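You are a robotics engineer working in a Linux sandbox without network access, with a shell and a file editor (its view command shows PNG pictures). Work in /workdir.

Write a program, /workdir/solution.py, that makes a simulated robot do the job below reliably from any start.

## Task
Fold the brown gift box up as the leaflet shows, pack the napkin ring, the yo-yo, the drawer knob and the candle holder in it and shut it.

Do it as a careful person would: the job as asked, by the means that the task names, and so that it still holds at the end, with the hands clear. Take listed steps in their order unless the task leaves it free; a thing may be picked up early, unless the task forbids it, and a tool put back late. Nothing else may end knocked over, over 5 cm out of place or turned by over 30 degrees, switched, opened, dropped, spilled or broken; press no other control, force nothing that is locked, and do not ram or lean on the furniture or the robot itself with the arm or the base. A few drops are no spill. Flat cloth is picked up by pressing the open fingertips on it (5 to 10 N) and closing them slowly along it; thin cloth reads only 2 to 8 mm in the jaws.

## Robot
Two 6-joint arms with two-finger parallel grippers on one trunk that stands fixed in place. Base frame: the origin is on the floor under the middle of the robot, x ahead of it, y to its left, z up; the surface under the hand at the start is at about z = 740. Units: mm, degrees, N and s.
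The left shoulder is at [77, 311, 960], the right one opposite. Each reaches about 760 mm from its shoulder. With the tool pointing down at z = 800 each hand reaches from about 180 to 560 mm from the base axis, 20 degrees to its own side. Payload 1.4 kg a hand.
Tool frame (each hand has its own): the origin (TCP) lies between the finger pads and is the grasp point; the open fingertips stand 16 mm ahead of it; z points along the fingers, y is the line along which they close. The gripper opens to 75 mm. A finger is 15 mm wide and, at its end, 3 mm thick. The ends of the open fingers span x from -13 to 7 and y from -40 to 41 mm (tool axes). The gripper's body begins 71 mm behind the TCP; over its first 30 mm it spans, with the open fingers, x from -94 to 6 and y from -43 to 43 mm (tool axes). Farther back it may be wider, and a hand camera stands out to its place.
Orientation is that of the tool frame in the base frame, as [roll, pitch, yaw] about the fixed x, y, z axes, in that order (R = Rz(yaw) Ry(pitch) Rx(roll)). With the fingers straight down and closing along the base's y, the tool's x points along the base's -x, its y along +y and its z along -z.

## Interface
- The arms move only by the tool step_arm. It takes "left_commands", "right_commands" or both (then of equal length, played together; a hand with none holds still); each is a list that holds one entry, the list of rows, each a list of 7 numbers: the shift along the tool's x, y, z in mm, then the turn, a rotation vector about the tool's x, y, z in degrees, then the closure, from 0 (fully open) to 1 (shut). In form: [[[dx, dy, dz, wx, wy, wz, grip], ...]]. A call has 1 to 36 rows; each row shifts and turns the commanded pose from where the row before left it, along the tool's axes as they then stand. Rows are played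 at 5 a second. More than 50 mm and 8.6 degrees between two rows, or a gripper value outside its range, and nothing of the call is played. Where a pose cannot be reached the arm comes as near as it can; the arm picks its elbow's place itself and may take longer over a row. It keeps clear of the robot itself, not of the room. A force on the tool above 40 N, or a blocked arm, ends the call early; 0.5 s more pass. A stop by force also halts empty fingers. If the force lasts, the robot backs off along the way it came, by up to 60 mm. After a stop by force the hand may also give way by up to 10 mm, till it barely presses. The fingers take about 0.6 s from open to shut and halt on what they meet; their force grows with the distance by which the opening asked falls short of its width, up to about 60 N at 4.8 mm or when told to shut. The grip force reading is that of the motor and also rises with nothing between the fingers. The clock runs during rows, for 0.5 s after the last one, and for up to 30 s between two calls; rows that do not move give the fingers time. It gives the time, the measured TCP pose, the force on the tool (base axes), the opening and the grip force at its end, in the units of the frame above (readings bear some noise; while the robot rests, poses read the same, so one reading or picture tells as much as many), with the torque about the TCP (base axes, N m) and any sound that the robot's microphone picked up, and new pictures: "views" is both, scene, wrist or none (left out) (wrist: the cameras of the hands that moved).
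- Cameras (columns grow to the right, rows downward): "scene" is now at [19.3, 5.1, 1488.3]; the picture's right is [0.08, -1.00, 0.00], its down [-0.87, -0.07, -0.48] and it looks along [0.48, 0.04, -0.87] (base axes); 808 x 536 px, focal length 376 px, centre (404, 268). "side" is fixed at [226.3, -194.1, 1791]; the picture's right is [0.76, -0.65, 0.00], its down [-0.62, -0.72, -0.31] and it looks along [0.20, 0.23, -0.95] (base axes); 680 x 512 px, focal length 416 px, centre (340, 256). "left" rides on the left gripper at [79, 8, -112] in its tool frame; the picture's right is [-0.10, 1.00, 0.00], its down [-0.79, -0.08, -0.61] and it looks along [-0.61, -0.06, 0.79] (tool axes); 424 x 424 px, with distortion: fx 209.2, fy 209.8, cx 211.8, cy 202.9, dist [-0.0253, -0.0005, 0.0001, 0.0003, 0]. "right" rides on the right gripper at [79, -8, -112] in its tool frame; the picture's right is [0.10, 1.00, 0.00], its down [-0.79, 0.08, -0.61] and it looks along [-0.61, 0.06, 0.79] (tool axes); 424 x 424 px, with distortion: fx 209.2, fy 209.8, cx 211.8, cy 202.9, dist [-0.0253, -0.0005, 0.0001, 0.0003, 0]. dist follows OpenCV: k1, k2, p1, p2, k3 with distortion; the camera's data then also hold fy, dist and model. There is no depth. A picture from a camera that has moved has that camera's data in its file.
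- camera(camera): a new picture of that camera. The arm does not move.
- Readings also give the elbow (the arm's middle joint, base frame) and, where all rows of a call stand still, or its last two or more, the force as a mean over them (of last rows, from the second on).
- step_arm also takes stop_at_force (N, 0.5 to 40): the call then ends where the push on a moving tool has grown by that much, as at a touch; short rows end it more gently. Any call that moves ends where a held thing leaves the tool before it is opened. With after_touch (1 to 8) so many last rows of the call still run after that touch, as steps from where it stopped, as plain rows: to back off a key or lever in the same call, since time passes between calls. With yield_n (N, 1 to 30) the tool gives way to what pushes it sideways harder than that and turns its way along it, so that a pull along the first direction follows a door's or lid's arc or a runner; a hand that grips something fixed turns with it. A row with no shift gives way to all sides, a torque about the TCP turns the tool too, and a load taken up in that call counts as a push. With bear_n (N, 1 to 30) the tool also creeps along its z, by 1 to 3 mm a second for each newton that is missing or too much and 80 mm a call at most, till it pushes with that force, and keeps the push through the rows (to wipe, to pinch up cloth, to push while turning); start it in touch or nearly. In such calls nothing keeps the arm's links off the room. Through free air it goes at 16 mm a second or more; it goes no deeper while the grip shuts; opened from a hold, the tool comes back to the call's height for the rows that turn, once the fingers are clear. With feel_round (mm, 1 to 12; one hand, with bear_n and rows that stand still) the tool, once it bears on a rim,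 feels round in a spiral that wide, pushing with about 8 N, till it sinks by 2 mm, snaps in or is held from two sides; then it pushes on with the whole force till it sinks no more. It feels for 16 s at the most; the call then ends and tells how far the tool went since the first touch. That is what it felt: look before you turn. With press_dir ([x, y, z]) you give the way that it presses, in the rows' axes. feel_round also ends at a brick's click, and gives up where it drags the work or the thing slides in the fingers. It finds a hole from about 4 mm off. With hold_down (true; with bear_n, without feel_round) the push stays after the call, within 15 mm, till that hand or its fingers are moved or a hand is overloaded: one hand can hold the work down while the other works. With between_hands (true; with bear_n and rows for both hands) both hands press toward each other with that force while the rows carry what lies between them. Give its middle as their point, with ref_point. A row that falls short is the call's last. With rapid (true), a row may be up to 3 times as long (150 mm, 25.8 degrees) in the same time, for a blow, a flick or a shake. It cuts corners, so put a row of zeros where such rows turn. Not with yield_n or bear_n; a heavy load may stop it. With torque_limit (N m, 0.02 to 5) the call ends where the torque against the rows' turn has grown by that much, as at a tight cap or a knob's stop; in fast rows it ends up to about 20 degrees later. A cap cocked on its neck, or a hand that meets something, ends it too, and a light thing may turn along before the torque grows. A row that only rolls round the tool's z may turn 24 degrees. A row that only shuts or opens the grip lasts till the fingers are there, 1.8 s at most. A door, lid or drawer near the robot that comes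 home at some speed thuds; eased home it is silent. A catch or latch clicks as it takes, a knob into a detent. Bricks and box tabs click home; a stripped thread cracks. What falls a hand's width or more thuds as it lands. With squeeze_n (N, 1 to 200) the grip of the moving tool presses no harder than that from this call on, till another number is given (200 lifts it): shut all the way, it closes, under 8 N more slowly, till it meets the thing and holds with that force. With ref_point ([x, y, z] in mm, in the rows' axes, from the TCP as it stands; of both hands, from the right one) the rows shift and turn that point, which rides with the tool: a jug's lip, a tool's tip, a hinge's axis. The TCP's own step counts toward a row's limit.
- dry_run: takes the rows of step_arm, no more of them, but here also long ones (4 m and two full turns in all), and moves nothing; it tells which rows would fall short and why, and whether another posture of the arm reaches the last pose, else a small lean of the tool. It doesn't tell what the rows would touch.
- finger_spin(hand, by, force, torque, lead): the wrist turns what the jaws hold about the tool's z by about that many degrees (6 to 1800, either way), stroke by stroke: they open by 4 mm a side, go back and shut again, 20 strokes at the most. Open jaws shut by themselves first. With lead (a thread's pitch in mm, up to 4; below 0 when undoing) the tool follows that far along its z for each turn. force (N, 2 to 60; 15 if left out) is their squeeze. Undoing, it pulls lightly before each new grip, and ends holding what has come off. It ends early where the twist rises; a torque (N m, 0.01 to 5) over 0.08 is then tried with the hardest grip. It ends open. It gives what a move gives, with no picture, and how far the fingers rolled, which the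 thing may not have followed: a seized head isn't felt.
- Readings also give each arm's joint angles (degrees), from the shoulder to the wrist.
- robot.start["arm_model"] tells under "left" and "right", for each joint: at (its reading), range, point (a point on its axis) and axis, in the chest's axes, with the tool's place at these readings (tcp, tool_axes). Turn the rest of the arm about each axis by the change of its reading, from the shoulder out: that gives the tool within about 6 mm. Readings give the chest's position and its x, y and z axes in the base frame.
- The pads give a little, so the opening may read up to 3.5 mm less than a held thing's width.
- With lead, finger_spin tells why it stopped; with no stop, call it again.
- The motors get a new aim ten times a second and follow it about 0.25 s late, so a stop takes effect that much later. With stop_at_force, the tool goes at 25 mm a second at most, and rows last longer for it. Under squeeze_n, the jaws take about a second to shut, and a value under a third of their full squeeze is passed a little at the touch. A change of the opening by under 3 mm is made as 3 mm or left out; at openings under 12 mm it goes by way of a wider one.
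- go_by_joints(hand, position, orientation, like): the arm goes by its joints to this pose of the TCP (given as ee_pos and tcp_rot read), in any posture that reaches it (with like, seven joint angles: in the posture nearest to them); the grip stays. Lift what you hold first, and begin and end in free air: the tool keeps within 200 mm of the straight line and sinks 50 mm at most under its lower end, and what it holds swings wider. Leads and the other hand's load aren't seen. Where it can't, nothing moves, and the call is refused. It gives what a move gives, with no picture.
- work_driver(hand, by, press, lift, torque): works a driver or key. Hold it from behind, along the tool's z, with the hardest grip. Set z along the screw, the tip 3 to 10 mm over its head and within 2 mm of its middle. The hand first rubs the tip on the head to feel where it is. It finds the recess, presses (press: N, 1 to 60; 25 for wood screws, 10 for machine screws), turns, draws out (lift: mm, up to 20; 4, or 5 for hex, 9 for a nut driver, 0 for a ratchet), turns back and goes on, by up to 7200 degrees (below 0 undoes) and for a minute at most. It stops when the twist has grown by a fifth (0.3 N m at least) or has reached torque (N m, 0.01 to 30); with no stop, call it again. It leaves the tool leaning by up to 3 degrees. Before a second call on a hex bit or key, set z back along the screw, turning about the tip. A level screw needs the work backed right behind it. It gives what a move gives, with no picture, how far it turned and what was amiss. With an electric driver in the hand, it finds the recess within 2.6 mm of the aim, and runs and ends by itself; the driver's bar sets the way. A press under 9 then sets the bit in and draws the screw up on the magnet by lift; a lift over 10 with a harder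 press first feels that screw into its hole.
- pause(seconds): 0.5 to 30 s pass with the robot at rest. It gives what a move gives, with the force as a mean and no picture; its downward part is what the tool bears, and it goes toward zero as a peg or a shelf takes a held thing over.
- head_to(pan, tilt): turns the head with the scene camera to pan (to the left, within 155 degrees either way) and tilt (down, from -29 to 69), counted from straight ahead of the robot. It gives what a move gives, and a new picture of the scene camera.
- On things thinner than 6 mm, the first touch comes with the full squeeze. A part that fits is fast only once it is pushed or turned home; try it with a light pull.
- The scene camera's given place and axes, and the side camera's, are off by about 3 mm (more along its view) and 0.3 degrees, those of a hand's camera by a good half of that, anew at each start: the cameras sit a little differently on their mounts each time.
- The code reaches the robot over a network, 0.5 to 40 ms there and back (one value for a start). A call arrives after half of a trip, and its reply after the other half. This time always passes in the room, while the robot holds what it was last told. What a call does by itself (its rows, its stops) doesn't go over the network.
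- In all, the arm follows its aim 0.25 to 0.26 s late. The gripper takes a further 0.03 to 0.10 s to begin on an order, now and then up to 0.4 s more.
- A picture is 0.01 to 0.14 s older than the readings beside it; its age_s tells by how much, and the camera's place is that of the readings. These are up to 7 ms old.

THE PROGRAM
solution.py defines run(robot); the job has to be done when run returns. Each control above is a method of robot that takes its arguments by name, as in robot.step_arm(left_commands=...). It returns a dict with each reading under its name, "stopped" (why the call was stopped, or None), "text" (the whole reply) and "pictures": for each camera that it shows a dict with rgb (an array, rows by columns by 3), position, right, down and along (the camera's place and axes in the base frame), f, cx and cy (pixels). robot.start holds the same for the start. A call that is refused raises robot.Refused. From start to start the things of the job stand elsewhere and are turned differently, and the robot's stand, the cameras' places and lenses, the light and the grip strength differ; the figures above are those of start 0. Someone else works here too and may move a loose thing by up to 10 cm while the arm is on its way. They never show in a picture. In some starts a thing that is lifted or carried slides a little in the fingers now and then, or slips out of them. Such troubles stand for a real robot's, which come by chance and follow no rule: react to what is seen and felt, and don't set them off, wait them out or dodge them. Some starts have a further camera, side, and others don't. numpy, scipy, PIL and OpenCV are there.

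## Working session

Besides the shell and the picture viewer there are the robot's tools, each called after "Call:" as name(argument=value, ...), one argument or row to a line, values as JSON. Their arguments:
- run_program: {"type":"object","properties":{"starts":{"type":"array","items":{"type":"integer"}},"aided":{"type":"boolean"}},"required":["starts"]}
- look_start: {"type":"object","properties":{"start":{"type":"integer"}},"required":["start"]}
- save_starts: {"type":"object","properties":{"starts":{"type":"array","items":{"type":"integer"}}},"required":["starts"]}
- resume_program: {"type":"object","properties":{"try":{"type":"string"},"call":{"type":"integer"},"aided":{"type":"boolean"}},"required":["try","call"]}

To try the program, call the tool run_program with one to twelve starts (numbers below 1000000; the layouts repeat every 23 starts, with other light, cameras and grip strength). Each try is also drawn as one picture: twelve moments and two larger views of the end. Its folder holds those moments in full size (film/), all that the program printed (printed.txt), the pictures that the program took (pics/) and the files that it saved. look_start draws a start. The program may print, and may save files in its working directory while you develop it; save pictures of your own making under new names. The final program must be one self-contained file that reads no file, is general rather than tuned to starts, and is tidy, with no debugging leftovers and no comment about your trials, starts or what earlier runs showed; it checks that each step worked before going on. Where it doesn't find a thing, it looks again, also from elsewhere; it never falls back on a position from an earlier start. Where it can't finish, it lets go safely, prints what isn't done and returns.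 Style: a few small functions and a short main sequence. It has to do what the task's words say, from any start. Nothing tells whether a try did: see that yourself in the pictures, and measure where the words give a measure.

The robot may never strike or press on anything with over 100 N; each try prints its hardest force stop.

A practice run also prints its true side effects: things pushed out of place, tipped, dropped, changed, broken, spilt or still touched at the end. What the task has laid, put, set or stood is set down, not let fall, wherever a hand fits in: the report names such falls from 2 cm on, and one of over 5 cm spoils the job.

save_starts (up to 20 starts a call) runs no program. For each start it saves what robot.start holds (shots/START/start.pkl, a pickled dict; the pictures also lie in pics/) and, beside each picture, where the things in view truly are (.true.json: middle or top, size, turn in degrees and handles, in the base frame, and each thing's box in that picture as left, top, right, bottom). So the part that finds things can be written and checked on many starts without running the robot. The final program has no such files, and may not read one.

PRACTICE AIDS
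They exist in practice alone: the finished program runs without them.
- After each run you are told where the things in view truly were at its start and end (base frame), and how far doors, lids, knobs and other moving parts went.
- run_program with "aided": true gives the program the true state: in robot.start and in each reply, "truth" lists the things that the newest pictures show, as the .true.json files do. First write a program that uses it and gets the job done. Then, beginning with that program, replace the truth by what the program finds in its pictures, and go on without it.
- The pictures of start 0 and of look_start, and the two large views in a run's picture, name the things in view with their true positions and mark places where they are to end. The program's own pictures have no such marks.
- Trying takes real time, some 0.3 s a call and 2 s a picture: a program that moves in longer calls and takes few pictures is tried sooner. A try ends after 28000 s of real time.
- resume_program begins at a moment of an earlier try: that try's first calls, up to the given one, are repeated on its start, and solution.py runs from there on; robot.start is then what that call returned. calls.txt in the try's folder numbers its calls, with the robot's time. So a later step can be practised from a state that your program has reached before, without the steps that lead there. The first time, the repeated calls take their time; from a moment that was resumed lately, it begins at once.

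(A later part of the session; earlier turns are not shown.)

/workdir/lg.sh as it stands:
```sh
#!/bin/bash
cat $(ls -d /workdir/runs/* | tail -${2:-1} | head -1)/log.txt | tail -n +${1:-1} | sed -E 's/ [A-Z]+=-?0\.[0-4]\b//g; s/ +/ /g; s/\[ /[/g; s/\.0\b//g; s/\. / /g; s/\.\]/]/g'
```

```bash
cd /workdir; ./lg.sh 8
```

```text
 #1 candle holder [315, -69, 741] -80 0 
 #2 peek [315, -69, 741] -80 0 
 #3 peek [315, -69, 741] -80 0 
 #4 yo-yo [315, -69, 741] -80 0 
 #5 peek [315, -69, 741] -80 0 
 #6 peek [315, -69, 741] -80 0 
 #7 napkin ring [315, -69, 741] -80 0 
 #8 peek [315, -69, 741] -80 0 
 #9 peek [315, -69, 741] -80 0 
 #10 drawer knob [315, -69, 741] -80 0 
 #11 peek [315, -69, 741] -80 0 
 #12 peek [315, -69, 741] -80 0 
 #13 [315, -69, 741] -80 0 
MARK parked call 97
 #14 [349, -87, 742] -87 0 
 #15 [352, -89, 742] -90 0 
 #16 [358, -91, 741] -91 0 
 #17 [358, -90, 742] -91 0 
 #18 [358, -89, 742] -91 0 
 #19 [358, -90, 742] -92 0 
calib left 123 [-2.6, 0.9, -2.2, 3.4, -3.9, 0.4]
calib left 156 [-2.9, 1.4, -2.8, 3.7, -4.1, -0.1]
calib left 124 [-3, 1.5, -3.1, 4, -4.1, -0.2]
calib right 100 [-0.1, -1.4, 1.3, -0.4, 1, -1.7]
calib right 165 [-0.3, -1.1, 1.3, -0.7, 0.9, -2]
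calib right 128 [-0.3, -1, 1.1, -0.6, 0.9, -1.9]
MARK placed call 203
 #20 peek [357, -66, 803] -92 42 BW=12 LLW=8 LS=42 RS=8
 #21 [357, -90, 741] -92 0 LS=14
 #22 peek [356, -110, 799] -91 39 BW=11 FW=2 LS=32 RLW=6 RS=38
 #23 [357, -89, 742] -92 0 LS=16 RS=12
MARK creased call 237
 crank 25:2 35:2.6 35:3.3 40:3.6 50:4.6 55:4.8 65:5.4 70:5.6 85:5.8 115:5.9 130:5.6 152:6.5 152:7.2 152:7.8 152:8.4 152:8.9
 #24 peek [357, -89, 741] -92 0 LBE=-18 LFE=-18 LS=143 RS=12
 #25 [357, -89, 741] -92 0 RS=12
 crank 25:2 35:3.3 35:4.3 35:5.1 35:5.8 35:6.4 40:6.6 55:5.1 70:4.2 85:3.7 100:3.4 115:3.2 140:3.9 140:4.4 145:4.8 152:5.9 152:6.9 152:7.8 152:8.6 152:9.2 152:9.8
 #26 peek [357, -89, 741] -92 0 LBE=-5 LFE=-5 LS=83 RBE=-32 RFE=-32 RS=148
 #27 [357, -89, 741] -92 0 RBE=-13 RFE=-13 RS=86
MARK sides call 307
 #28 peek [357, -89, 741] -92 0 LBE=100 LS=85 RBE=-13 RFE=-13 RS=86
 #29 peek [356, -89, 741] -92 0 LBE=172 LFE=-5 LS=66 RBE=-13 RFE=-13 RS=86
 hover error l [-5 1 -0]
 TEXT ['hover', 'hover'] ["left hand out of reach, approached as far as the arm can: row 1 (row 1: the arm would meet the robot's body; short by 3 mm and 0 degrees)"]
567 l hover<hover [-94 -88 68] e [-15 1 37] F [1 0 1] w70.4 STOP
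FAILED an arm was stopped ['script', '<lambda>', 'fold_ears', 'fold_front_ear', 'pinch', 'hover', 'hover', 'move', 'play', 'play']
```

```bash
cd /workdir; for r in 044 052 053 054; do echo == $r; grep -E "^ +#" runs/${r}_*/log.txt | sed -E 's/ +/ /g; s/\.0//g' | tail -14 | cut -c1-150 | grep -E "LS|RS" | head -12; done
```

```text
== 044
 #16 peek [398, 7, 741] -95 0 LBE=-15 LFE=-16 LS=142 RS=12
 #17 [398, 7, 741] -95 0 LBE=-2 LFE=-2 LS=81 RS=12
 #18 peek [398, 7, 741] -95 0 LBE=-2 LFE=-2 LS=81 RBE=-3 RFE=-3 RS=136
 #19 [398, 7, 741] -95 0 LBE=-2 LFE=-2 LS=81 RS=71
 #20 peek [398, 7, 741] -95 0 LBE=96 LS=80 RS=71
 #21 peek [398, 7, 741] -95 0 LBE=165 LFE=-2 LS=73 RS=71
 #22 peek [402, 9, 741] -97 0 LBE=87 LFE=162 LS=79 RS=71
 #23 [400, 9, 741] -96 0 LBE=87 LFE=87 LS=80 RS=71
 #24 peek [401, 10, 741] -96 0 LBE=86 LFE=87 LS=83 RBE=104 RS=73
 #25 peek [401, 10, 741] -96 0 LBE=86 LFE=87 LS=83 RBE=172 RS=57
 #26 peek [401, 10, 741] -96 0 LBE=85 LFE=87 LS=83 RBE=91 RFE=164 RS=66
 #27 [401, 10, 741] -96 0 LBE=85 LFE=87 LS=81 RBE=91 RFE=87 RS=67
== 052
 #0 peek [453, 9, 742] -90 0 FW=20 LBE=85 RBE=91 RFE=86 RS=90
 #1 peek [453, 8, 741] -91 0 FW=90 IW=5 LBE=85 LFE=91 LS=81 RBE=91 RFE=90 RS=91 WT=6
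 #2 peek [453, 9, 741] -91 0 FW=88 IW=50 LBE=85 LFE=90 LS=90 RBE=91 RFE=90 RS=91 WT=98
 #3 peek [452, 8, 741] -90 0 FW=90 IW=50 LBE=85 LFE=90 LS=90 RBE=91 RFE=90 RS=91 WT=98
 #4 peek [452, 8, 741] -90 0 FW=90 IW=58 LBE=85 LFE=90 LS=90 RBE=91 RFE=90 RS=91 WT=98
 #5 [452, 9, 741] -90 0 FW=52 IW=30 LBE=85 LFE=87 LS=81 RBE=91 RFE=87 RS=72 WT=56
== 053
 #0 peek [453, 9, 742] -90 0 FW=20 LBE=85 RBE=91 RFE=86 RS=90
 #1 peek [453, 9, 741] -91 0 FW=90 IW=6 LBE=85 LFE=91 LS=81 RBE=91 RFE=90 RS=91 WT=7
 #2 peek [453, 9, 741] -91 0 FW=88 IW=46 LBE=85 LFE=90 LS=90 RBE=91 RFE=90 RS=91 WT=98
 #3 peek [451, 9, 741] -90 0 FW=90 IW=86 LBE=85 LFE=90 LS=89 RBE=91 RFE=90 RS=91 WT=79
 #4 peek [451, 9, 741] -90 0 FW=90 IW=109 LBE=85 LFE=90 LS=88 RBE=91 RFE=90 RS=91 WT=71
 #5 peek [451, 9, 741] -90 0 FW=90 IW=106 LBE=85 LFE=90 LS=88 RBE=91 RFE=90 RS=91 WT=75
 #6 [450, 8, 742] -90 0 FW=90 IW=102 LBE=85 LFE=90 LS=88 RBE=91 RFE=90 RS=92 WT=77
== 054
 #0 peek [450, 8, 742] -90 0 FW=90 IW=102 LBE=85 LFE=90 LS=88 RBE=91 RFE=90 RS=92 WT=77
 #1 peek [450, 8, 742] -90 0 FW=90 IW=98 LBE=85 LFE=90 LS=89 RBE=91 RFE=90 RS=90 WT=81
 #2 peek [450, 8, 742] -90 0 FW=90 IW=98 LBE=85 LFE=90 LS=89 RBE=91 RFE=90 RS=90 WT=81
 #3 peek [450, 8, 742] -90 0 FW=90 IW=98 LBE=85 LFE=90 LS=89 RBE=91 RFE=90 RS=90 WT=81
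 #4 peek [450, 8, 742] -90 0 FW=90 IW=98 LBE=85 LFE=90 LS=89 RBE=91 RFE=90 RS=90 WT=81
 #5 [450, 8, 742] -90 0 FW=89 IW=98 LBE=85 LFE=90 LS=89 RBE=91 RFE=90 RS=90 WT=81
```

```bash
cd /workdir && ls && cat mk.sh vr.sh lg.sh && cat src/a_core.py
```

```text
__pycache__
ck.sh
dev
lg.sh
mk.sh
pics
runs
shots
solution.py
src
start0
stats.py
v
vr.sh
#!/bin/bash
cd /workdir; cat src/[a-c]_*.py src/z_dev.py src/y_job.py "$@" dev/guard.py > solution.py; python3 -m py_compile solution.py
#!/bin/bash
mkdir -p /tmp/vr; cd /tmp/vr; python3 -c "
exec(open('/workdir/solution.py').read())
run(Virtual(${1:-3}))"; cat log.txt
#!/bin/bash
cat $(ls -d /workdir/runs/* | tail -${2:-1} | head -1)/log.txt | tail -n +${1:-1} | sed -E 's/ [A-Z]+=-?0\.[0-4]\b//g; s/ +/ /g; s/\[ /[/g; s/\.0\b//g; s/\. / /g; s/\.\]/]/g'
"""Fold a mailer box from its flat blank, pack four things in it and shut it.

Millimetres, degrees and newtons throughout. The box's own frame has its origin under the
middle of the floor, y toward the lid and z up.
"""
from collections import namedtuple

import cv2
import numpy as np
from scipy.optimize import least_squares
from scipy.spatial.transform import Rotation


class Failed(Exception):
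    """A step did not work and could not be put right."""


# ---------------------------------------------------------------- geometry

TABLE = 740.0
X, Y, Z = np.eye(3)
SIDE = {"left": 1, "right": -1}
OTHER = {"left": "right", "right": "left"}


def cs(angle):
    return np.array([np.cos(np.radians(angle)), np.sin(np.radians(angle))])


def azimuth(v):
    return np.degrees(np.arctan2(v[1], v[0]))


def wrap(angle):
    return (angle + 180) % 360 - 180


def rot(axis, angle):
    (x, y, z), (c, s) = axis, cs(angle)
    return c * np.eye(3) + s * np.array([[0, -z, y], [z, 0, -x], [-y, x, 0]]) + (1 - c) * np.outer(axis, axis)


def rotvec(R):
    return Rotation.from_matrix(R).as_rotvec(degrees=True)


def matrix(v):
    return Rotation.from_rotvec(v, degrees=True).as_matrix()


def tool(heading, toward=0, tilt=0):
    """The tool pointing down with its camera toward one azimuth, then leant toward another."""
    return rot(np.r_[cs(toward + 90), 0], tilt) @ rot(Z, heading) @ np.diag([1.0, -1, -1])


TIP = np.array([0, 0, 16.0])

# The point `tip` of the tool is at `at`, the jaws are `gap` apart and the tool exerts `push`.
Way = namedtuple("Way", "at R gap push tip", defaults=(0, np.zeros(3), TIP))


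class Frame:
    """A frame on the table; a mirrored one turns the right hand's moves into the left hand's."""

    def __init__(self, x, y, yaw, mirror=1):
        self.origin, self.yaw, self.mirror = np.array([x, y, TABLE]), yaw, mirror
        self.R = rot(Z, yaw) * (1, mirror, 1)

    def at(self, x, y, z=0):
        return self.origin + self.R @ (x, y, z)

    def local(self, point):
        return (point - self.origin) @ self.R

    def sub(self, x, y, yaw=0, mirror=1):
        return Frame(*self.at(x, y)[:2], self.yaw + self.mirror * yaw, self.mirror * mirror)

    def side(self, hand):
        """This frame, with its x toward the given hand."""
        return self if hand == "right" else self.sub(0, 0, 180, -1)

    def way(self, at, R, gap=0, push=(0, 0, 0), tip=TIP):
        flip = (1, self.mirror, 1)
        return Way(self.at(*at), self.R @ R * flip, gap, self.R @ push, np.multiply(tip, flip))


# ---------------------------------------------------------------- the arms

JOINT_RANGE = np.array([[-148, -88, 14, -88, 2, -118], [173, 118, 175, 88, 178, 118]])
STIFFNESS = np.array([80, 80, 80, 17, 15, 15.0])  # N m / rad
FRICTION = np.array([0.3, 1.2, 0.95, 0.55, 0.7, 0.58])  # how far a joint trails its aim
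BACKLASH = np.array([0.25, 0.1, 0, 0.25, 0.2, 0.35])
FLEX = 0.12  # share of a joint's yielding that its reading does not show
HULL = [((84, 0, -118), 35), ((-44, 0, -75), 70), ((-44, 0, -150), 48)]  # balls round the gripper


def forward(hand, q):
    s = SIDE[hand]
    R = rot(Z, -s * q[0])
    p = np.array([60, 300 * s, 960]) + R @ (20, 0, 0)
    for bend, link in ((q[1], (0, 0, 264)), (q[2] - 90, (245, 0, 60)), (q[3], (74, 0, 0))):
        R = R @ rot(Y, bend)
        p = p + R @ link
    R = R @ rot(Z, s * (q[4] - 90)) @ rot(X, -s * q[5])
    return p + R @ (166.3, 0, -44), R @ rot(Y, 90)


def inverse(hand, p, R):
    s = SIDE[hand]
    wrist = p - R @ (44, 0, 166.3) - (60, 300 * s, 960)
    L = rot(Z, -azimuth(wrist)) @ R
    swing, pitch = np.degrees(np.arcsin(L[1, 2])), azimuth((L[0, 2], -L[2, 2]))
    M = (rot(Y, pitch) @ rot(Z, swing)).T @ L
    reach = np.array([np.hypot(*wrist[:2]) - 20, wrist[2]]) - 74 * cs(-pitch)
    a, b, c = 264, np.hypot(245, 60), np.hypot(*reach)
    shoulder, elbow = np.degrees(np.arccos(np.clip(
        [(a * a + c * c - b * b) / (2 * a * c), (a * a + b * b - c * c) / (2 * a * b)], -1, 1)))
    q2, q3 = 90 - azimuth(reach) - shoulder, 180 + azimuth((245, 60)) - elbow
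    return np.array([-s * azimuth(wrist), q2, q3, pitch + 90 - q2 - q3, 90 + s * swing,
                     -s * azimuth((-M[2, 0], M[1, 0]))])


def sag(q):
    """How far the joints bend under the arm's weight beyond what they read."""
    upper, fore, wrist = cs(q[1])[1], cs(q[1] + q[2] - 103.8)[0], cs(q[1] + q[2] + q[3] - 90)[0]
    return np.array([0, 0.5 * upper + 0.35 * fore + 0.1 * wrist, 0.3 * fore + 0.09 * wrist, 0.7 * wrist, 0, 0])


def yielding(hand, q, way):
    """How far each joint's aim must lead for the tool to exert way.push."""
    if not way.push.any():
        return np.zeros(6)
    points = np.array([p + R @ way.tip for p, R in (forward(hand, q + d) for d in np.eye(7, 6) * 0.01)])
    return np.degrees((points[:6] - points[6]) @ way.push / 1000 / np.radians(0.01) / STIFFNESS)


class Arm:
    """Turns true poses of one tool into rows that allow for the joints' offsets, friction and softness."""

    def __init__(self, hand, reading):
        self.hand, self.offset, self.height, self.views = hand, np.zeros(6), 0.0, []
        self.sense = np.zeros(6)
        self.read(reading)
        self.restart(self.width)

    def read(self, reading):
        R = Rotation.from_euler("xyz", reading[self.hand + "_tcp_rot"], degrees=True).as_matrix()
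        self.q = inverse(self.hand, np.array(reading[self.hand + "_ee_pos"]), R)
        self.width = reading[self.hand + "_gripper_width"]

    def restart(self, gap):
        """Go on from where the arm is read, which is now its aim."""
        self.aim, self.lead = self.q, np.zeros(6)
        self.settle()
        self.way = Way(self.point(), self.pose()[1], gap)

    def bent(self):
        """The true joint angles, but for their offsets."""
        return self.q + sag(self.q) - BACKLASH * self.sense - FLEX * self.lead

    def pose(self):
        p, R = forward(self.hand, self.bent() + self.offset)
        return p + self.height * Z, R

    def point(self, tip=TIP):
        p, R = self.pose()
        return p + R @ tip

    def error(self):
        return self.point(self.way.tip) - self.way.at

    def joints(self, way):
        q = inverse(self.hand, way.at - way.R @ way.tip - self.height * Z, way.R) - self.offset
        return q - sag(q)

    def room(self, ways):
        """The least room, in degrees or thirds of a millimetre, that the ways leave to the arm's limits."""
        least = 90
        for way in ways:
            q = self.joints(way)
            for q in (q, q + yielding(self.hand, q, way)):
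                p, R = forward(self.hand, q)
                body = min(np.hypot(*np.maximum((p + R @ c)[::2] - (150, 830), 0)) - r for c, r in HULL)
                least = min(least, *(q - JOINT_RANGE[0] - (0, 0, 8, 0, 0, 0)), *(JOINT_RANGE[1] - q), body / 3)
        return least

    def choose(self, plan, options):
        """The first option whose ways plan(option) are well within reach, else the one that comes nearest."""
        return max(options, key=lambda option: min(self.room(plan(option)), 10))

    def settle(self):
        """Let the next move begin from where the freely hanging arm has come to rest."""
        self.goal = self.q - BACKLASH * self.sense

    def rows(self, way):
        q = self.joints(way)
        self.sense = np.clip(self.sense + (q - self.goal) / 0.15, -1, 1)
        self.goal, self.way, self.lead = q, way, yielding(self.hand, q, way)
        p0, R0 = forward(self.hand, self.aim)
        q = q + (1 + FLEX) * self.lead + (FRICTION + BACKLASH) * self.sense
        self.aim = np.clip(q, JOINT_RANGE[0] + 1, JOINT_RANGE[1] - 1)
        p1, R1 = forward(self.hand, self.aim)
        shift, turn = p1 - p0, rotvec(R0.T @ R1)
        n = int(max(np.linalg.norm(shift) / 49, np.linalg.norm(turn) / 8.4)) + 1
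        grip = float(np.clip(1 - way.gap / 75, 0, 1))
        return [[*map(float, shift @ R0 @ matrix(turn * k / n) / n), *map(float, turn / n), grip] for k in range(n)]

    def steps(self, ways, speed):
        """The ways cut into steps of one row each."""
        last, out = self.way, []
        for way in ways:
            start, turn = last.at + last.R @ (way.tip - last.tip), rotvec(last.R.T @ way.R)
            n = int(max(np.linalg.norm(way.at - start) / speed, np.linalg.norm(turn) / min(speed / 2.5, 7),
                        np.linalg.norm(way.push - last.push) / 3)) + 1
            out += [Way(start + (way.at - start) * u, last.R @ matrix(turn * u), way.gap,
                        last.push + (way.push - last.push) * u, way.tip) for u in np.arange(1, n + 1) / n]
            last = way
        return out


class Hands:
    """Moves the two arms along ways."""

    def __init__(self, robot):
        self.robot, self.arm = robot, {hand: Arm(hand, robot.start) for hand in SIDE}
        self.heard, self.lost = "", set()

    def read(self, reply):
        self.heard += reply["text"]
        for arm in self.arm.values():
            arm.read(reply)

    def play(self, ways, speed=35, wait=2, **limits):
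        """Take one hand or both along their ways, at so many millimetres a row."""
        rows = {hand: [row for step in self.arm[hand].steps(ways[hand], speed) for row in self.arm[hand].rows(step)]
                for hand in ways}
        count = max(map(len, rows.values())) + wait
        for each in rows.values():
            each += [[0] * 6 + each[-1][6:]] * (count - len(each))
        for k in range(0, count, 36):
            reply = self.robot.step_arm(**{hand + "_commands": [rows[hand][k:k + 36]] for hand in rows}, **limits)
            self.read(reply)
            if reply["stopped"] or "out of reach" in reply["text"]:
                for hand in SIDE if reply["stopped"] else rows:
                    self.arm[hand].restart(self.arm[hand].way.gap)
                    self.lost.add(hand)
                raise Failed("an arm was stopped")

    def move(self, hand, ways, speed=35, wait=2, **limits):
        self.play({hand: ways}, speed, wait, **limits)

    def hover(self, hand, way, speed=35):
        """Go to a way in free air, exactly."""
        arm = self.arm[hand]
        self.move(hand, [way], speed)
        if np.linalg.norm(arm.error()) > 2:
            arm.settle()
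            self.move(hand, [way])

    def touch(self, hand, way, force):
        """Come down on a surface and press on it; this tells the tool's true height."""
        arm, pressing = self.arm[hand], way._replace(push=-force * Z)
        self.move(hand, [way._replace(at=way.at - 2 * Z), pressing._replace(at=way.at - 2 * Z)], 8)
        error = way.at[2] - arm.point(way.tip)[2]
        if abs(error) > 12:
            raise Failed(f"the {hand} hand did not come down where it should")
        arm.height += error
        arm.way, arm.goal = pressing, arm.joints(way)

    def crank(self, hand, path, start, end, force, most):
        """Follow path(angle, force) round a hinge, pushing as much harder as it takes to keep up."""
        arm, angle = self.arm[hand], start
        for _ in range(25):
            way = arm.way
            lag = -arm.error() @ way.push / max(np.linalg.norm(way.push), 0.1)
            waiting = lag > 2.5 and force < most
            if angle == end and not waiting:
                break
            force = np.clip(force + 0.2 * lag, 1, most)
            angles = [angle] if waiting else np.minimum(angle + np.array([5, 10, 15]), end)
            self.move(hand, [path(a, force) for a in angles], 5, wait=1)
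            angle = angles[-1]
        return force

    def steer(self, hand, ways, most=8):
        """Follow the ways against a springy load, adding to their push whatever it takes to stay on them."""
        arm, extra = self.arm[hand], np.zeros(3)
        for way in ways:
            for _ in range(4):
                self.move(hand, [way._replace(push=way.push + extra)], 5, wait=1)
                extra -= 0.18 * arm.error()
                extra *= most / max(np.linalg.norm(extra), most)
                if np.linalg.norm(arm.error()) < 3:
                    break

    def rise(self, hand, height=75):
        """Stop pushing and go straight up to a height above the table."""
        arm = self.arm[hand]
        free = arm.way._replace(push=np.zeros(3))
        if free.at[2] < TABLE + height - 1 or arm.way.push.any():
            self.move(hand, [free, free._replace(at=np.r_[free.at[:2], max(TABLE + height, free.at[2])])], 15)

    def travel(self, hand, way, height=75):
        """Go up, over to above the way, and down to it."""
        self.rise(hand, height)
        if way.at[2] < TABLE + height:
            self.move(hand, [way._replace(at=np.r_[way.at[:2], TABLE + height])], wait=0)
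        self.hover(hand, way, 20)

    def withdraw(self, hand, height=75):
        """Leave the work to the other hand and the cameras."""
        arm = self.arm[hand]
        away = Way(np.array([330, 330 * SIDE[hand], TABLE + 170]), tool(180), arm.way.gap)
        if np.linalg.norm(arm.way.at - away.at) > 1:
            self.rise(hand, height)
            self.move(hand, [away])
        if hand in self.lost:
            p, R = forward(hand, arm.aim)
            self.read(self.robot.go_by_joints(hand=hand, position=p.tolist(),
                                              orientation=Rotation.from_matrix(R).as_euler("xyz", degrees=True).tolist()))
            self.lost.remove(hand)
```

```bash
cd /workdir && cat src/b_eye.py && cat src/c_task.py
```

```text
# ---------------------------------------------------------------- the cameras

HALF_OUTLINE = [(70.5, 256.7), (82, 220), (87, 220), (87, 212.7), (124, 198.7), (124, 153.5), (121, 146.7),
                (113, 131.7), (100, 117.7), (95, 113.7), (95, 111.7), (125, 111.7), (135, 93), (135, 58.2),
                (136.5, 58.2), (136.5, -58.2), (135, -58.2), (135, -96.5), (125.5, -116.3), (95, -116.3),
                (95, -106.5), (88.3, -106.5), (88.3, -113.5), (85.7, -155.3), (67, -155.3), (66, -158.6),
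                (35, -158.6), (34, -155.3)]
OUTLINE = np.array(HALF_OUTLINE + [(-x, y) for x, y in HALF_OUTLINE[::-1]])
MOUNT = {hand: (np.array([79.2, 7.7 * s, -112.1]), rot(Z, 90 + 5.58 * s) @ rot(X, -37.78)) for hand, s in SIDE.items()}


def border(polygon, step=4):
    """Points along the longer edges of a clockwise polygon, and the outward normals there."""
    points, normals = [], []
    for a, b in zip(polygon, np.roll(polygon, -1, 0)):
        length = np.linalg.norm(b - a)
        if length >= 9:
            t = (b - a) / length
            for d in np.linspace(2.5, length - 2.5, max(2, int(length / step))):
                points.append([*(a + d * t), 0])
                normals.append([-t[1], t[0], 0])
    return np.array(points), np.array(normals)


class Picture:
    def __init__(self, data):
        self.data, self.position = data, np.array(data["position"], float)
        self.axes = Rotation.from_matrix(np.c_[data["right"], data["down"], data["along"]]).as_matrix()
        rgb = cv2.GaussianBlur(data["rgb"].astype("f4"), (0, 0), 0.7) + 4
        self.tan = np.log(rgb[..., 1] / rgb[..., 2]) + 0.25 * np.log(rgb[..., 1])
        self.dark = cv2.dilate((rgb.max(2) < 70).astype("u1"), np.ones((5, 5)))

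    def mount(self, hand, q):
        """Place the camera on a hand whose true joint angles are q."""
        p, R = forward(hand, q)
        self.position, self.axes = p + R @ MOUNT[hand][0], R @ MOUNT[hand][1]
        return self

    def project(self, points):
        c, d = self.data, (points - self.position) @ self.axes
        xy = d[..., :2] / np.maximum(d[..., 2:], 1)
        r2 = np.minimum((xy * xy).sum(-1, keepdims=True), 4)
        k1, k2 = c.get("dist", (0, 0))[:2]
        return xy * (1 + r2 * (k1 + r2 * k2)) * (c["f"], c.get("fy", c["f"])) + (c["cx"], c["cy"])

    def outline(self, box, reach):
        """Points of the flat blank's rim, the pixels where the rim is seen near them, and its normals there."""
        points, normals = border(OUTLINE)
        points, normals = points @ box.R.T + box.origin, normals @ box.R.T
        points[:, 2] += 3 * (((self.position - points) * normals).sum(1) < 0)
        uv = self.project(points)
        n = (self.project(points + np.cross(normals, Z)) - uv)[:, ::-1] * (-1, 1)
        n *= (np.sign(((self.project(points + normals) - uv) * n).sum(1)) / np.linalg.norm(n, axis=1))[:, None]
        offsets = np.arange(-reach - 1, reach + 1.01, 0.25)
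        grid = (uv[:, None] + offsets[:, None] * n[:, None] - 0.5).astype("f4")
        profile = cv2.remap(self.tan, grid, None, cv2.INTER_LINEAR)
        fall = profile[:, :-8] - profile[:, 8:]
        fall[cv2.remap(self.dark, grid, None, cv2.INTER_NEAREST, borderValue=1)[:, 4:-4] > 0] = 0
        seen = fall.max(1) > 0.08
        return points[seen], (uv + offsets[4:-4][fall.argmax(1), None] * n)[seen], n[seen]

    def misfit(self, points, pixels, normals):
        return ((self.project(points) - pixels) * normals).sum(1)


def calibrate(arm, picture, box):
    """Refine the arm's joint offsets by one more picture that its hand took of the flat blank."""
    q, tries = arm.bent(), []
    for guess in [(0,) * 6] if arm.views else [(0,) * 6, (0, 1, -2, 3, 0, 0), (0, -1, 2, -2, 0, 0)]:
        offset = arm.offset + guess
        for reach in (30, 20, 12, 8, 5, 3, 3):
            rim = picture.mount(arm.hand, q + offset).outline(box, reach)
            fit = least_squares(lambda o: np.r_[picture.mount(arm.hand, q + o).misfit(*rim), o / 3], offset,
                                loss="cauchy", f_scale=max(0.5, reach / 5), max_nfev=10)
            offset = fit.x
        tries.append(((abs(fit.fun) < 0.7).sum(), offset, rim))
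    matched, offset, rim = max(tries, key=lambda each: each[0])
    if matched > 60:
        arm.views.append((picture, q, rim))
        arm.offset = least_squares(
            lambda o: np.concatenate([p.mount(arm.hand, q + o).misfit(*rim) for p, q, rim in arm.views] + [o / 2]),
            offset, loss="soft_l1", f_scale=2).x
        arm.way = Way(arm.point(), arm.pose()[1], arm.way.gap)
    return matched


# ---------------------------------------------------------------- the job

FOLDING_POSE, ROLLING_POSE = Frame(365, -90, -96), Frame(455, -115, -103)
WING_POSE, PACKING_POSE = Frame(310, -60, -86), Frame(340, -5, -180)
PARKING = {"left": [(420, 290), (345, 290), (420, 370), (345, 370)],
           "right": [(430, -440), (350, -440), (505, -440), (280, -440)]}
PLACES = {"candle holder": (47, -14, -58), "yo-yo": (-47, 10, 0), "napkin ring": (14, 30, -5), "drawer knob": (-7, -21, -46)}
WALL, HALF_WIDTH, HALF_DEPTH = 45, 91.5, 61.5
FINGER = np.array([(x, y, -up) for up, back, half in ((0, 6, 2.5), (8, 13, 4.2), (16, 20, 6), (24, 27, 9), (32, 34, 12))
                   for x in (6, -back) for y in (half, -half)])  # the shut fingers, from their tip


def xz(v, y=0):
    return np.array([v[0], y, v[1]])


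def under(angle, tilt, length, depth=11):
    """Where, out and up from its hinge, a shut fingertip holds a flap at an angle."""
    face = 103 - tilt
    if angle < face:
        return length * cs(angle) + 1.5 * cs(angle - 90) - depth * cs(face) + 2.5 * cs(face - 90) + (0, 1.5)
    return (length - depth) * cs(angle) + 4 * cs(angle - 90) + (0, 1.5)


def backed(way, distance):
    return way._replace(at=way.at - distance * way.R[:, 2])


def fingertip(gap, side=1):
    return np.array([0, side * gap / 2, 16])


class Job:
    def __init__(self, hands):
        self.hands = hands

    def clear(self):
        """Take both hands away, the one that holds the card last, and look."""
        for hand in sorted(SIDE, key=lambda hand: self.hands.arm[hand].way.push.any()):
            self.hands.withdraw(hand)
        self.look()

    def calibrate(self):
        centre = Frame(np.clip(self.box.origin[0], 390, 410), np.clip(self.box.origin[1], -150, 80), -90)
        for hand in SIDE:
            for at, R in (((90, -80, 140), tool(-100, -30, 15)), ((100, -70, 90), tool(-70, 0, 25)),
                          ((70, -90, 70), tool(-110, -60, 5))):
                self.hands.move(hand, [centre.side(hand).way(at, R)])
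                self.calibrate_by(hand)
            self.hands.withdraw(hand)

    def calibrate_by(self, hand):
        picture = Picture(self.hands.robot.camera(camera=hand)["pictures"][hand])
        return calibrate(self.hands.arm[hand], picture, self.box)

    def hold(self, hand, way, force=16):
        """Press the card down with the shut fingertips."""
        self.hands.travel(hand, way._replace(at=way.at + 20 * Z))
        self.hands.touch(hand, way, force)

    def slide(self, goal):
        """Slide and turn the flat blank to a pose, under a fingertip of each hand."""
        for _ in range(8):
            start, shift = self.box.origin, goal.origin - self.box.origin
            turn = min((goal.yaw - self.box.yaw + 135) % 360 - 135, 50)
            if np.linalg.norm(shift) < 15 and abs(turn) < 5:
                return
            turn, ways = max(turn, -50), {}
            for hand, s in SIDE.items():
                points = [start + u * shift + rot(Z, (u - 0.5) * turn) @ (0, 112 * s, 3) for u in np.linspace(0, 1, 31)]
                R = self.hands.arm[hand].choose(lambda R: [Way(p, R) for p in points[::10]],
                           [tool(180 - s * aside, 110 * s, tilt) for aside in (0, 60, 120) for tilt in (20, 32, 45)])
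                self.hold(hand, Way(points[0], R), 10)
                ways[hand] = [Way(b, R, 0, 5 * (b - a) / np.linalg.norm(b - a) - 10 * Z) for a, b in zip(points, points[1:])]
            self.hands.play({hand: each[:1] for hand, each in ways.items()}, 12, 0)
            self.hands.play(ways, 12)
            self.clear()
        raise Failed("the blank would not slide")

    def crease_side(self, hand):
        """Start a side's fold: one hand holds it down while the other lifts the blank by its far edge."""
        lifter, hands = OTHER[hand], self.hands
        self.hold(hand, self.box.side(hand).way((114, 0, 3), tool(-90, 0, 25)))
        hinge, span = self.box.side(lifter).sub(-HALF_WIDTH, 0), 2 * HALF_WIDTH + WALL

        def way(at, push=(0, 0)):
            return hinge.way(xz(at), tool(-90, 0, 12), 30, xz(push), fingertip(30, -1))

        def arc(angles):
            return [way((span - 3) * cs(a), -6 * cs(a)) for a in angles]

        hands.travel(lifter, way((span + 14, 20)))
        hands.touch(lifter, way((span + 12, 0)), 6)
        hands.move(lifter, [way((span, 0), (-10, -6)), way((span - 2, 0), (-8, -3))], 4)
        hands.move(lifter, arc(range(0, 46, 5)), 8)
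        self.peek(lifter)
        hands.move(lifter, arc(range(45, 9, -5)) + [way((span - 3) * cs(8), (-2, 0)), way((span + 25, 25))], 12)
        self.clear()

    def sweep(self, hand, hinge, R, length, top, force, start=20):
        """Fold a flap that stands off the table over to an angle, with a finger behind it."""
        def way(at, push=(0, 0)):
            return hinge.way(xz(at), R, 0, xz(push))

        def arc(angles, share):
            return [way(under(a, 40, length), force * np.clip(share(a), 0, 1) * cs(a + 90)) for a in angles]

        self.hands.travel(hand, way((length + 24, 15)))
        self.hands.move(hand, [way((length + 12, 1)), way((length - 6, 1))], 10)
        force = self.hands.crank(hand, lambda a, f: way(under(a, 40, length), f * cs(a + 90)), start, top, 2, 12)
        self.peek(hand)
        self.hands.move(hand, arc(range(top, 70, -10), lambda a: (a - top + 50) / 50) + [way((length, 55))], 8)

    def fold_side(self, hand):
        self.hold(OTHER[hand], self.box.side(OTHER[hand]).way((10, 0, 3), tool(-90, 0, 25)))
        self.sweep(hand, self.box.side(hand).sub(HALF_WIDTH, 0), tool(-90, 0, 40), WALL, 152, 5.5)
        self.clear()

    def fold_ears(self, hand):
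        self.hold(OTHER[hand], self.box.side(OTHER[hand]).way((30, 0, 3), tool(-90, 0, 25)))
        frame, lean = self.box.side(hand), rot(Y, 94 - self.angle(hand + " side"))
        self.fold_back_ear(hand, frame, lean)
        self.fold_front_ear(hand, frame, lean)
        self.clear()

    def fold_back_ear(self, hand, frame, lean):
        """Push the ear round with a finger, low at first so that the side does not give way instead."""
        R = rot(Y, 25) @ tool(-90, -90, 6)
        hull = FINGER @ R.T

        def way(angle, off=0, lift=0):
            turn, share = lean @ rot(Z, angle), np.clip(angle / 85, 0, 1)
            height, ahead = 15 + 14 * share, -turn @ X
            off += 1.5 + (hull[hull @ lean @ Z < 46 - height] @ ahead).max()
            at = (HALF_WIDTH, 58.2, 1.5 + lift) + turn @ (off, 41 - 7 * share, height)
            return frame.way(at, R, 0, np.clip(angle / 50, 0, 3) * ahead * (lift == 0))

        self.hands.travel(hand, way(-10, 12, 4))
        self.hands.move(hand, [way(a) for a in range(-10, 91, 10)], 6)
        self.peek(hand)
        self.hands.move(hand, [way(a) for a in range(100, 166, 5)], 6)
        self.peek(hand)
        self.hands.move(hand, [way(a, 2, 1) for a in range(165, 59, -15)] + [way(60, 2, 50)], 12)

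    def fold_front_ear(self, hand, frame, lean):
        """Take the ear between the fingers and turn it round its hinge."""
        def way(angle, gap=0):
            turn = lean @ rot(Z, -angle)
            push = -np.clip(angle / 50, 0, 3) * turn @ X * (gap == 0)
            return frame.way((HALF_WIDTH, -58.2, 1.5) + turn @ (0, -35, 27), turn @ tool(90), gap, push)

        self.pinch(hand, way(30)._replace(push=np.zeros(3)), 70)
        self.hands.move(hand, [way(a) for a in range(30, 166, 5)], 6)
        self.peek(hand)
        self.hands.move(hand, [way(a) for a in range(160, 99, -10)] + [way(88)._replace(push=np.zeros(3))], 8)
        self.let_go(hand)

    def pinch(self, hand, way, gap=36):
        """Take hold of a standing wall."""
        self.hands.travel(hand, way._replace(at=way.at - 50 * way.R[:, 2], gap=gap))
        self.hands.hover(hand, way._replace(gap=gap), 15)
        self.hands.move(hand, [way], wait=5)

    def let_go(self, hand):
        way = self.hands.arm[hand].way._replace(push=np.zeros(3))
        self.hands.move(hand, [way])
        self.hands.move(hand, [way._replace(gap=30)] * 4 + [way._replace(gap=30, at=way.at - 50 * way.R[:, 2])], 15,
                        squeeze_n=200)

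    def side_grip(self, wall, y, lean):
        """The point and the tool's axes for pinching a side that stands at an angle, leant toward the front."""
        return xz((HALF_WIDTH, 1.5) + 16 * cs(wall), y), rot(Y, 90 - wall) @ tool(-90, -90, lean)

    def hold_side(self, hand):
        """Pinch a side, set it upright and press the tray down by it."""
        frame = self.box.side(hand)
        self.pinch(hand, frame.way(*self.side_grip(self.angle(hand + " side"), 15, 9)))
        self.hands.move(hand, [frame.way(*self.side_grip(91, 15, 9), 0, -14 * Z)], 5)

    def by_a_side(self, plan, leans):
        """Pinch a side with whichever hand and lean reach best, and go along plan(side, lean)."""
        def reach(option):
            ways = plan(*option[1:])
            return min(self.hands.arm[option[0]].room([backed(ways[0], 50), *ways]), 12)

        hand, *grip = max([(hand, side, lean) for lean in leans for side in ("right", "left") for hand in (side, OTHER[side])], key=reach)
        ways = plan(*grip)
        self.pinch(hand, ways[0])
        self.hands.move(hand, ways, 6)
        self.let_go(hand)
        self.clear()

    def crease_end(self, end):
        """Start the fold of the front or back wall by tipping the tray onto it."""
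        pivot = np.array([0, end * HALF_DEPTH, 0])

        def plan(side, lean):
            at, R = self.side_grip(self.angle(side + " side"), end * 25, lean)
            return [self.box.side(side).way(pivot + rot(X, -end * a) @ (at - pivot), rot(X, -end * a) @ R, 0,
                                            -min(a / 3, 7) * Z) for a in (*range(0, 56, 7), *range(56, -1, -7))]

        self.by_a_side(plan, (40, 30, 20, 10) if end > 0 else (-22, -10, 0))

    def carry(self, place):
        """Slide the tray to a place."""
        start = self.box
        shift, turn = (place.origin - start.origin)[:2], wrap(place.yaw - start.yaw)

        def plan(side, lean):
            grip = self.side_grip(self.angle(side + " side"), 0, lean)
            return [Frame(*(start.origin[:2] + u * shift), start.yaw + u * turn).side(side).way(*grip, 0, -2 * (u > 0) * Z)
                    for u in np.linspace(0, 1, 9)]

        self.by_a_side(plan, (9, 20, 0, -10))

    def roll_front(self):
        """Raise the front wall, roll its top and the inner wall over the ears and press the tabs home."""
        hand, holder, hands = "left", "right", self.hands
        self.hold_side(holder)
        hinge = self.box.side(hand).sub(55, -HALF_DEPTH, -90)

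        def way(at, tilt, gap=0, push=(0, 0)):
            return hinge.way(xz(at), rot(X, -22) @ tool(90, 0, tilt), gap, xz(push), fingertip(gap, -1))

        def behind(wall, roll, tilt, force, gap=0):
            at = WALL * cs(wall) + 7 * cs(wall + min(0.8 * roll, 90)) + under(wall + roll, tilt, 44, 13)
            return way(at, tilt, gap, force * cs(wall + roll + 90))

        self.peek(holder)
        hands.travel(hand, way((112, 12), 28))
        hands.move(hand, [way((80, 12), 28)], 10)
        hands.move(hand, [behind(a, a / 6, np.interp(a, (60, 90), (28, 10)), a / 30) for a in range(25, 91, 5)], 6)
        self.peek(hand)
        hands.move(hand, [behind(90, a, np.interp(a, (15, 60), (10, 0)), 5.5, np.clip((a - 55) * 1.6, 0, 52))
                          for a in range(15, 146, 5)], 5)
        self.peek(hand)
        hands.move(hand, [way((-7, 17), 0, 0, (0, -6))], 10, wait=8)
        hands.move(hand, [way((-4, 17), 0, 0, (0, -6))], wait=5, squeeze_n=14)
        self.peek(hand)
        self.let_go(holder)
        seat = self.box.side(holder).way((60, -56, 48), tool(-90, -20, 25))
        hands.travel(holder, seat._replace(at=seat.at + 15 * Z))
        hands.move(holder, [seat._replace(push=-12 * Z)], 5)
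        self.peek(hand)
        self.let_go(hand)
        self.clear()

    def fold_flap(self, hand, hinge, press, lean, top):
        """Fold a flap of the raised lid right over: the lid is pressed down till the flap lands on a finger."""
        def way(at, push=(0, 0)):
            return hinge.way(xz(at), rot(Y, 44) @ tool(-90, -90, lean), 0, xz(push))

        def arc(angle, force):
            return way(under(angle, 44, 37, 13), force * cs(angle + 90))

        hands = self.hands
        hands.travel(hand, way((62, 12)), 100)
        hands.move(hand, [way((50, 6)), way((29, 6))], 10)
        self.peek(hand)
        hands.travel(OTHER[hand], press._replace(at=press.at + 55 * Z), 100)
        hands.move(OTHER[hand], [press._replace(push=-4 * Z)], 6, wait=0)
        hands.touch(OTHER[hand], press, 16)
        self.peek(hand)
        force = hands.crank(hand, arc, 30, top, 3, 12)
        self.peek(hand)
        hands.move(hand, [arc(a, force * max(a - top + 50, 0) / 50) for a in range(top, 70, -10)] + [way((37, 55))], 8)
        hands.withdraw(hand, 100)
        hands.rise(OTHER[hand], 100)
        self.clear()

    def fold_wing(self, hand):
        press = self.box.side(OTHER[hand]).way((10, 155, 3), tool(-80, -35, 28))
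        self.fold_flap(hand, self.box.side(hand).sub(87, 168), press, 18, 190)

    def fold_lid_flap(self):
        press = self.box.way((0, 150, 3), tool(0, -90, 30))
        self.fold_flap("right", self.box.sub(0, 220, 90), press, 0, 115)

    def shut(self):
        """Raise the lid, hook a finger over its flap, lead that in behind the front wall and press the lid home."""
        hands, hinge = self.hands, self.box.sub(-5, HALF_DEPTH, 90)

        def behind(wall, lid):
            tilt, depth = np.interp(wall + lid, (90, 150), (40, 16)), np.interp(wall + lid, (75, 125), (22, 56))
            at = WALL * cs(wall) + under(wall + lid, tilt, 113.5, depth)
            return hinge.way(xz(at), tool(-90, 0, tilt), 0, xz(depth / 20 * cs(wall + lid + 90)))

        def astride(lid, span, push, finger):
            """One fingertip is on the lid's middle, the other is so far ahead along it and so deep under its face."""
            gap, lean = np.hypot(*span), azimuth(span)
            at = (3, WALL + 1.5) + 57 * cs(lid + 90) + 1.5 * cs(lid) + (finger > 0) * gap * cs(lid + 90 + lean)
            return hinge.way(xz(at), tool(-90, 0, 90 - lid - lean), gap, xz(push), fingertip(gap, finger))

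        def hooked(lid, flap):
            return astride(lid, (56.5, 1.5) + 21 * cs(flap) + 1.5 * cs(flap - 90), ((flap - 55) / 11, -3.5), 1)

        anchor = self.box.way((0, -61.5, 48), tool(0, -85, 58))
        hands.travel("left", anchor._replace(at=anchor.at + 12 * Z), 100)
        hands.move("left", [anchor, anchor._replace(push=-20 * Z)], 5)
        hands.travel("right", hinge.way((185, 0, 14), tool(-90, 0, 40)), 130)
        hands.move("right", [hinge.way((165, 0, 12), tool(-90, 0, 40))], 10)
        hands.move("right", [behind(a, a / 5) for a in range(20, 91, 5)], 10)
        hands.move("right", [behind(90, a) for a in range(20, 61, 5)], 5)
        hands.steer("right", [astride(62, (73, 16), (-1, -3), -1)])
        self.peek("left", "right")
        hands.steer("right", [hooked(63, a) for a in (60, 80, 100, 115)])
        self.peek("left", "right")
        hands.steer("right", [hooked(a, 115) for a in (67, 71, 75)])
        self.peek("left", "right")
        hands.move("right", [astride(77, (70, 26), (0, -7), -1), astride(80, (74, 6), (0, -9), -1)], 4)
        self.peek("left", "right")
        hands.move("left", [anchor, anchor._replace(at=self.box.at(0, -90, 56))], 8)
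        self.peek("left", "right")
        hands.move("right", [astride(90, (74, -10), (0, -20), -1)], 4)
        self.peek("left", "right")
        hands.rise("right", 100)
        self.peek("left", "right")
        self.clear()

    def move_thing(self, hand, name, R, goal, R_goal, height):
        """Pick a thing up, carry it at a height and set it down."""
        hands, arm = self.hands, self.hands.arm[hand]
        hands.travel(hand, Way(self.find(name) + 75 * Z, R, 75, tip=np.zeros(3)), height)
        way = arm.way._replace(at=self.find(name, hand) + 22 * Z)
        hands.hover(hand, way._replace(at=way.at + 30 * Z), 20)
        hands.hover(hand, way, 15)
        hands.move(hand, [way._replace(gap=0)], wait=5, squeeze_n=self.squeeze)
        width = arm.width
        self.peek(hand)
        way = way._replace(at=goal + 25 * Z, R=R_goal, gap=0)
        hands.travel(hand, way._replace(at=way.at + 30 * Z), height)
        hands.hover(hand, way, 10)
        hands.move(hand, [way._replace(at=goal + 21 * Z, push=-2 * Z)], 5)
        hands.move(hand, [arm.way._replace(push=np.zeros(3)), arm.way._replace(push=np.zeros(3), gap=width + 12)], wait=4, squeeze_n=200)
        self.peek(hand)
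        hands.rise(hand, height)

    def park(self, name):
        """Move a thing out of the way of the folding."""
        start = self.find(name)
        hand = "left" if start[1] > self.box.origin[1] else "right"
        if 275 < start[0] < 450 and (start[1] > 240 or start[1] < -430):
            return
        others = [self.find(other) for other in PLACES if other != name]
        goal = max((np.r_[spot, TABLE] for spot in PARKING[hand]),
                   key=lambda spot: min(72, *np.linalg.norm(spot - others, axis=1)))
        inward = azimuth((60, 300 * SIDE[hand]) - start[:2])
        R = self.hands.arm[hand].choose(lambda R: [Way(p + z * Z, R, tip=np.zeros(3)) for p in (start, goal) for z in (22, 75)],
                   [tool(180 - SIDE[hand] * turn, inward, tilt) for tilt in (0, 10, 20, 30, 40, -15) for turn in (0, 45, 90, 135)])
        self.move_thing(hand, name, R, goal, R, 75)

    def pack(self, name):
        x, y, heading = PLACES[name]
        start = self.find(name)
        hand = "left" if start[1] > self.box.origin[1] else "right"
        R = self.hands.arm[hand].choose(lambda R: [Way(start + z * Z, R, tip=np.zeros(3)) for z in (22, 130)], [tool(180 - SIDE[hand] * turn) for turn in (0, 45, 90)])
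        self.move_thing(hand, name, R, self.box.at(x, y, 3), self.box.R @ tool(heading), 130 if hand == "right" else 90)
        self.clear()
```

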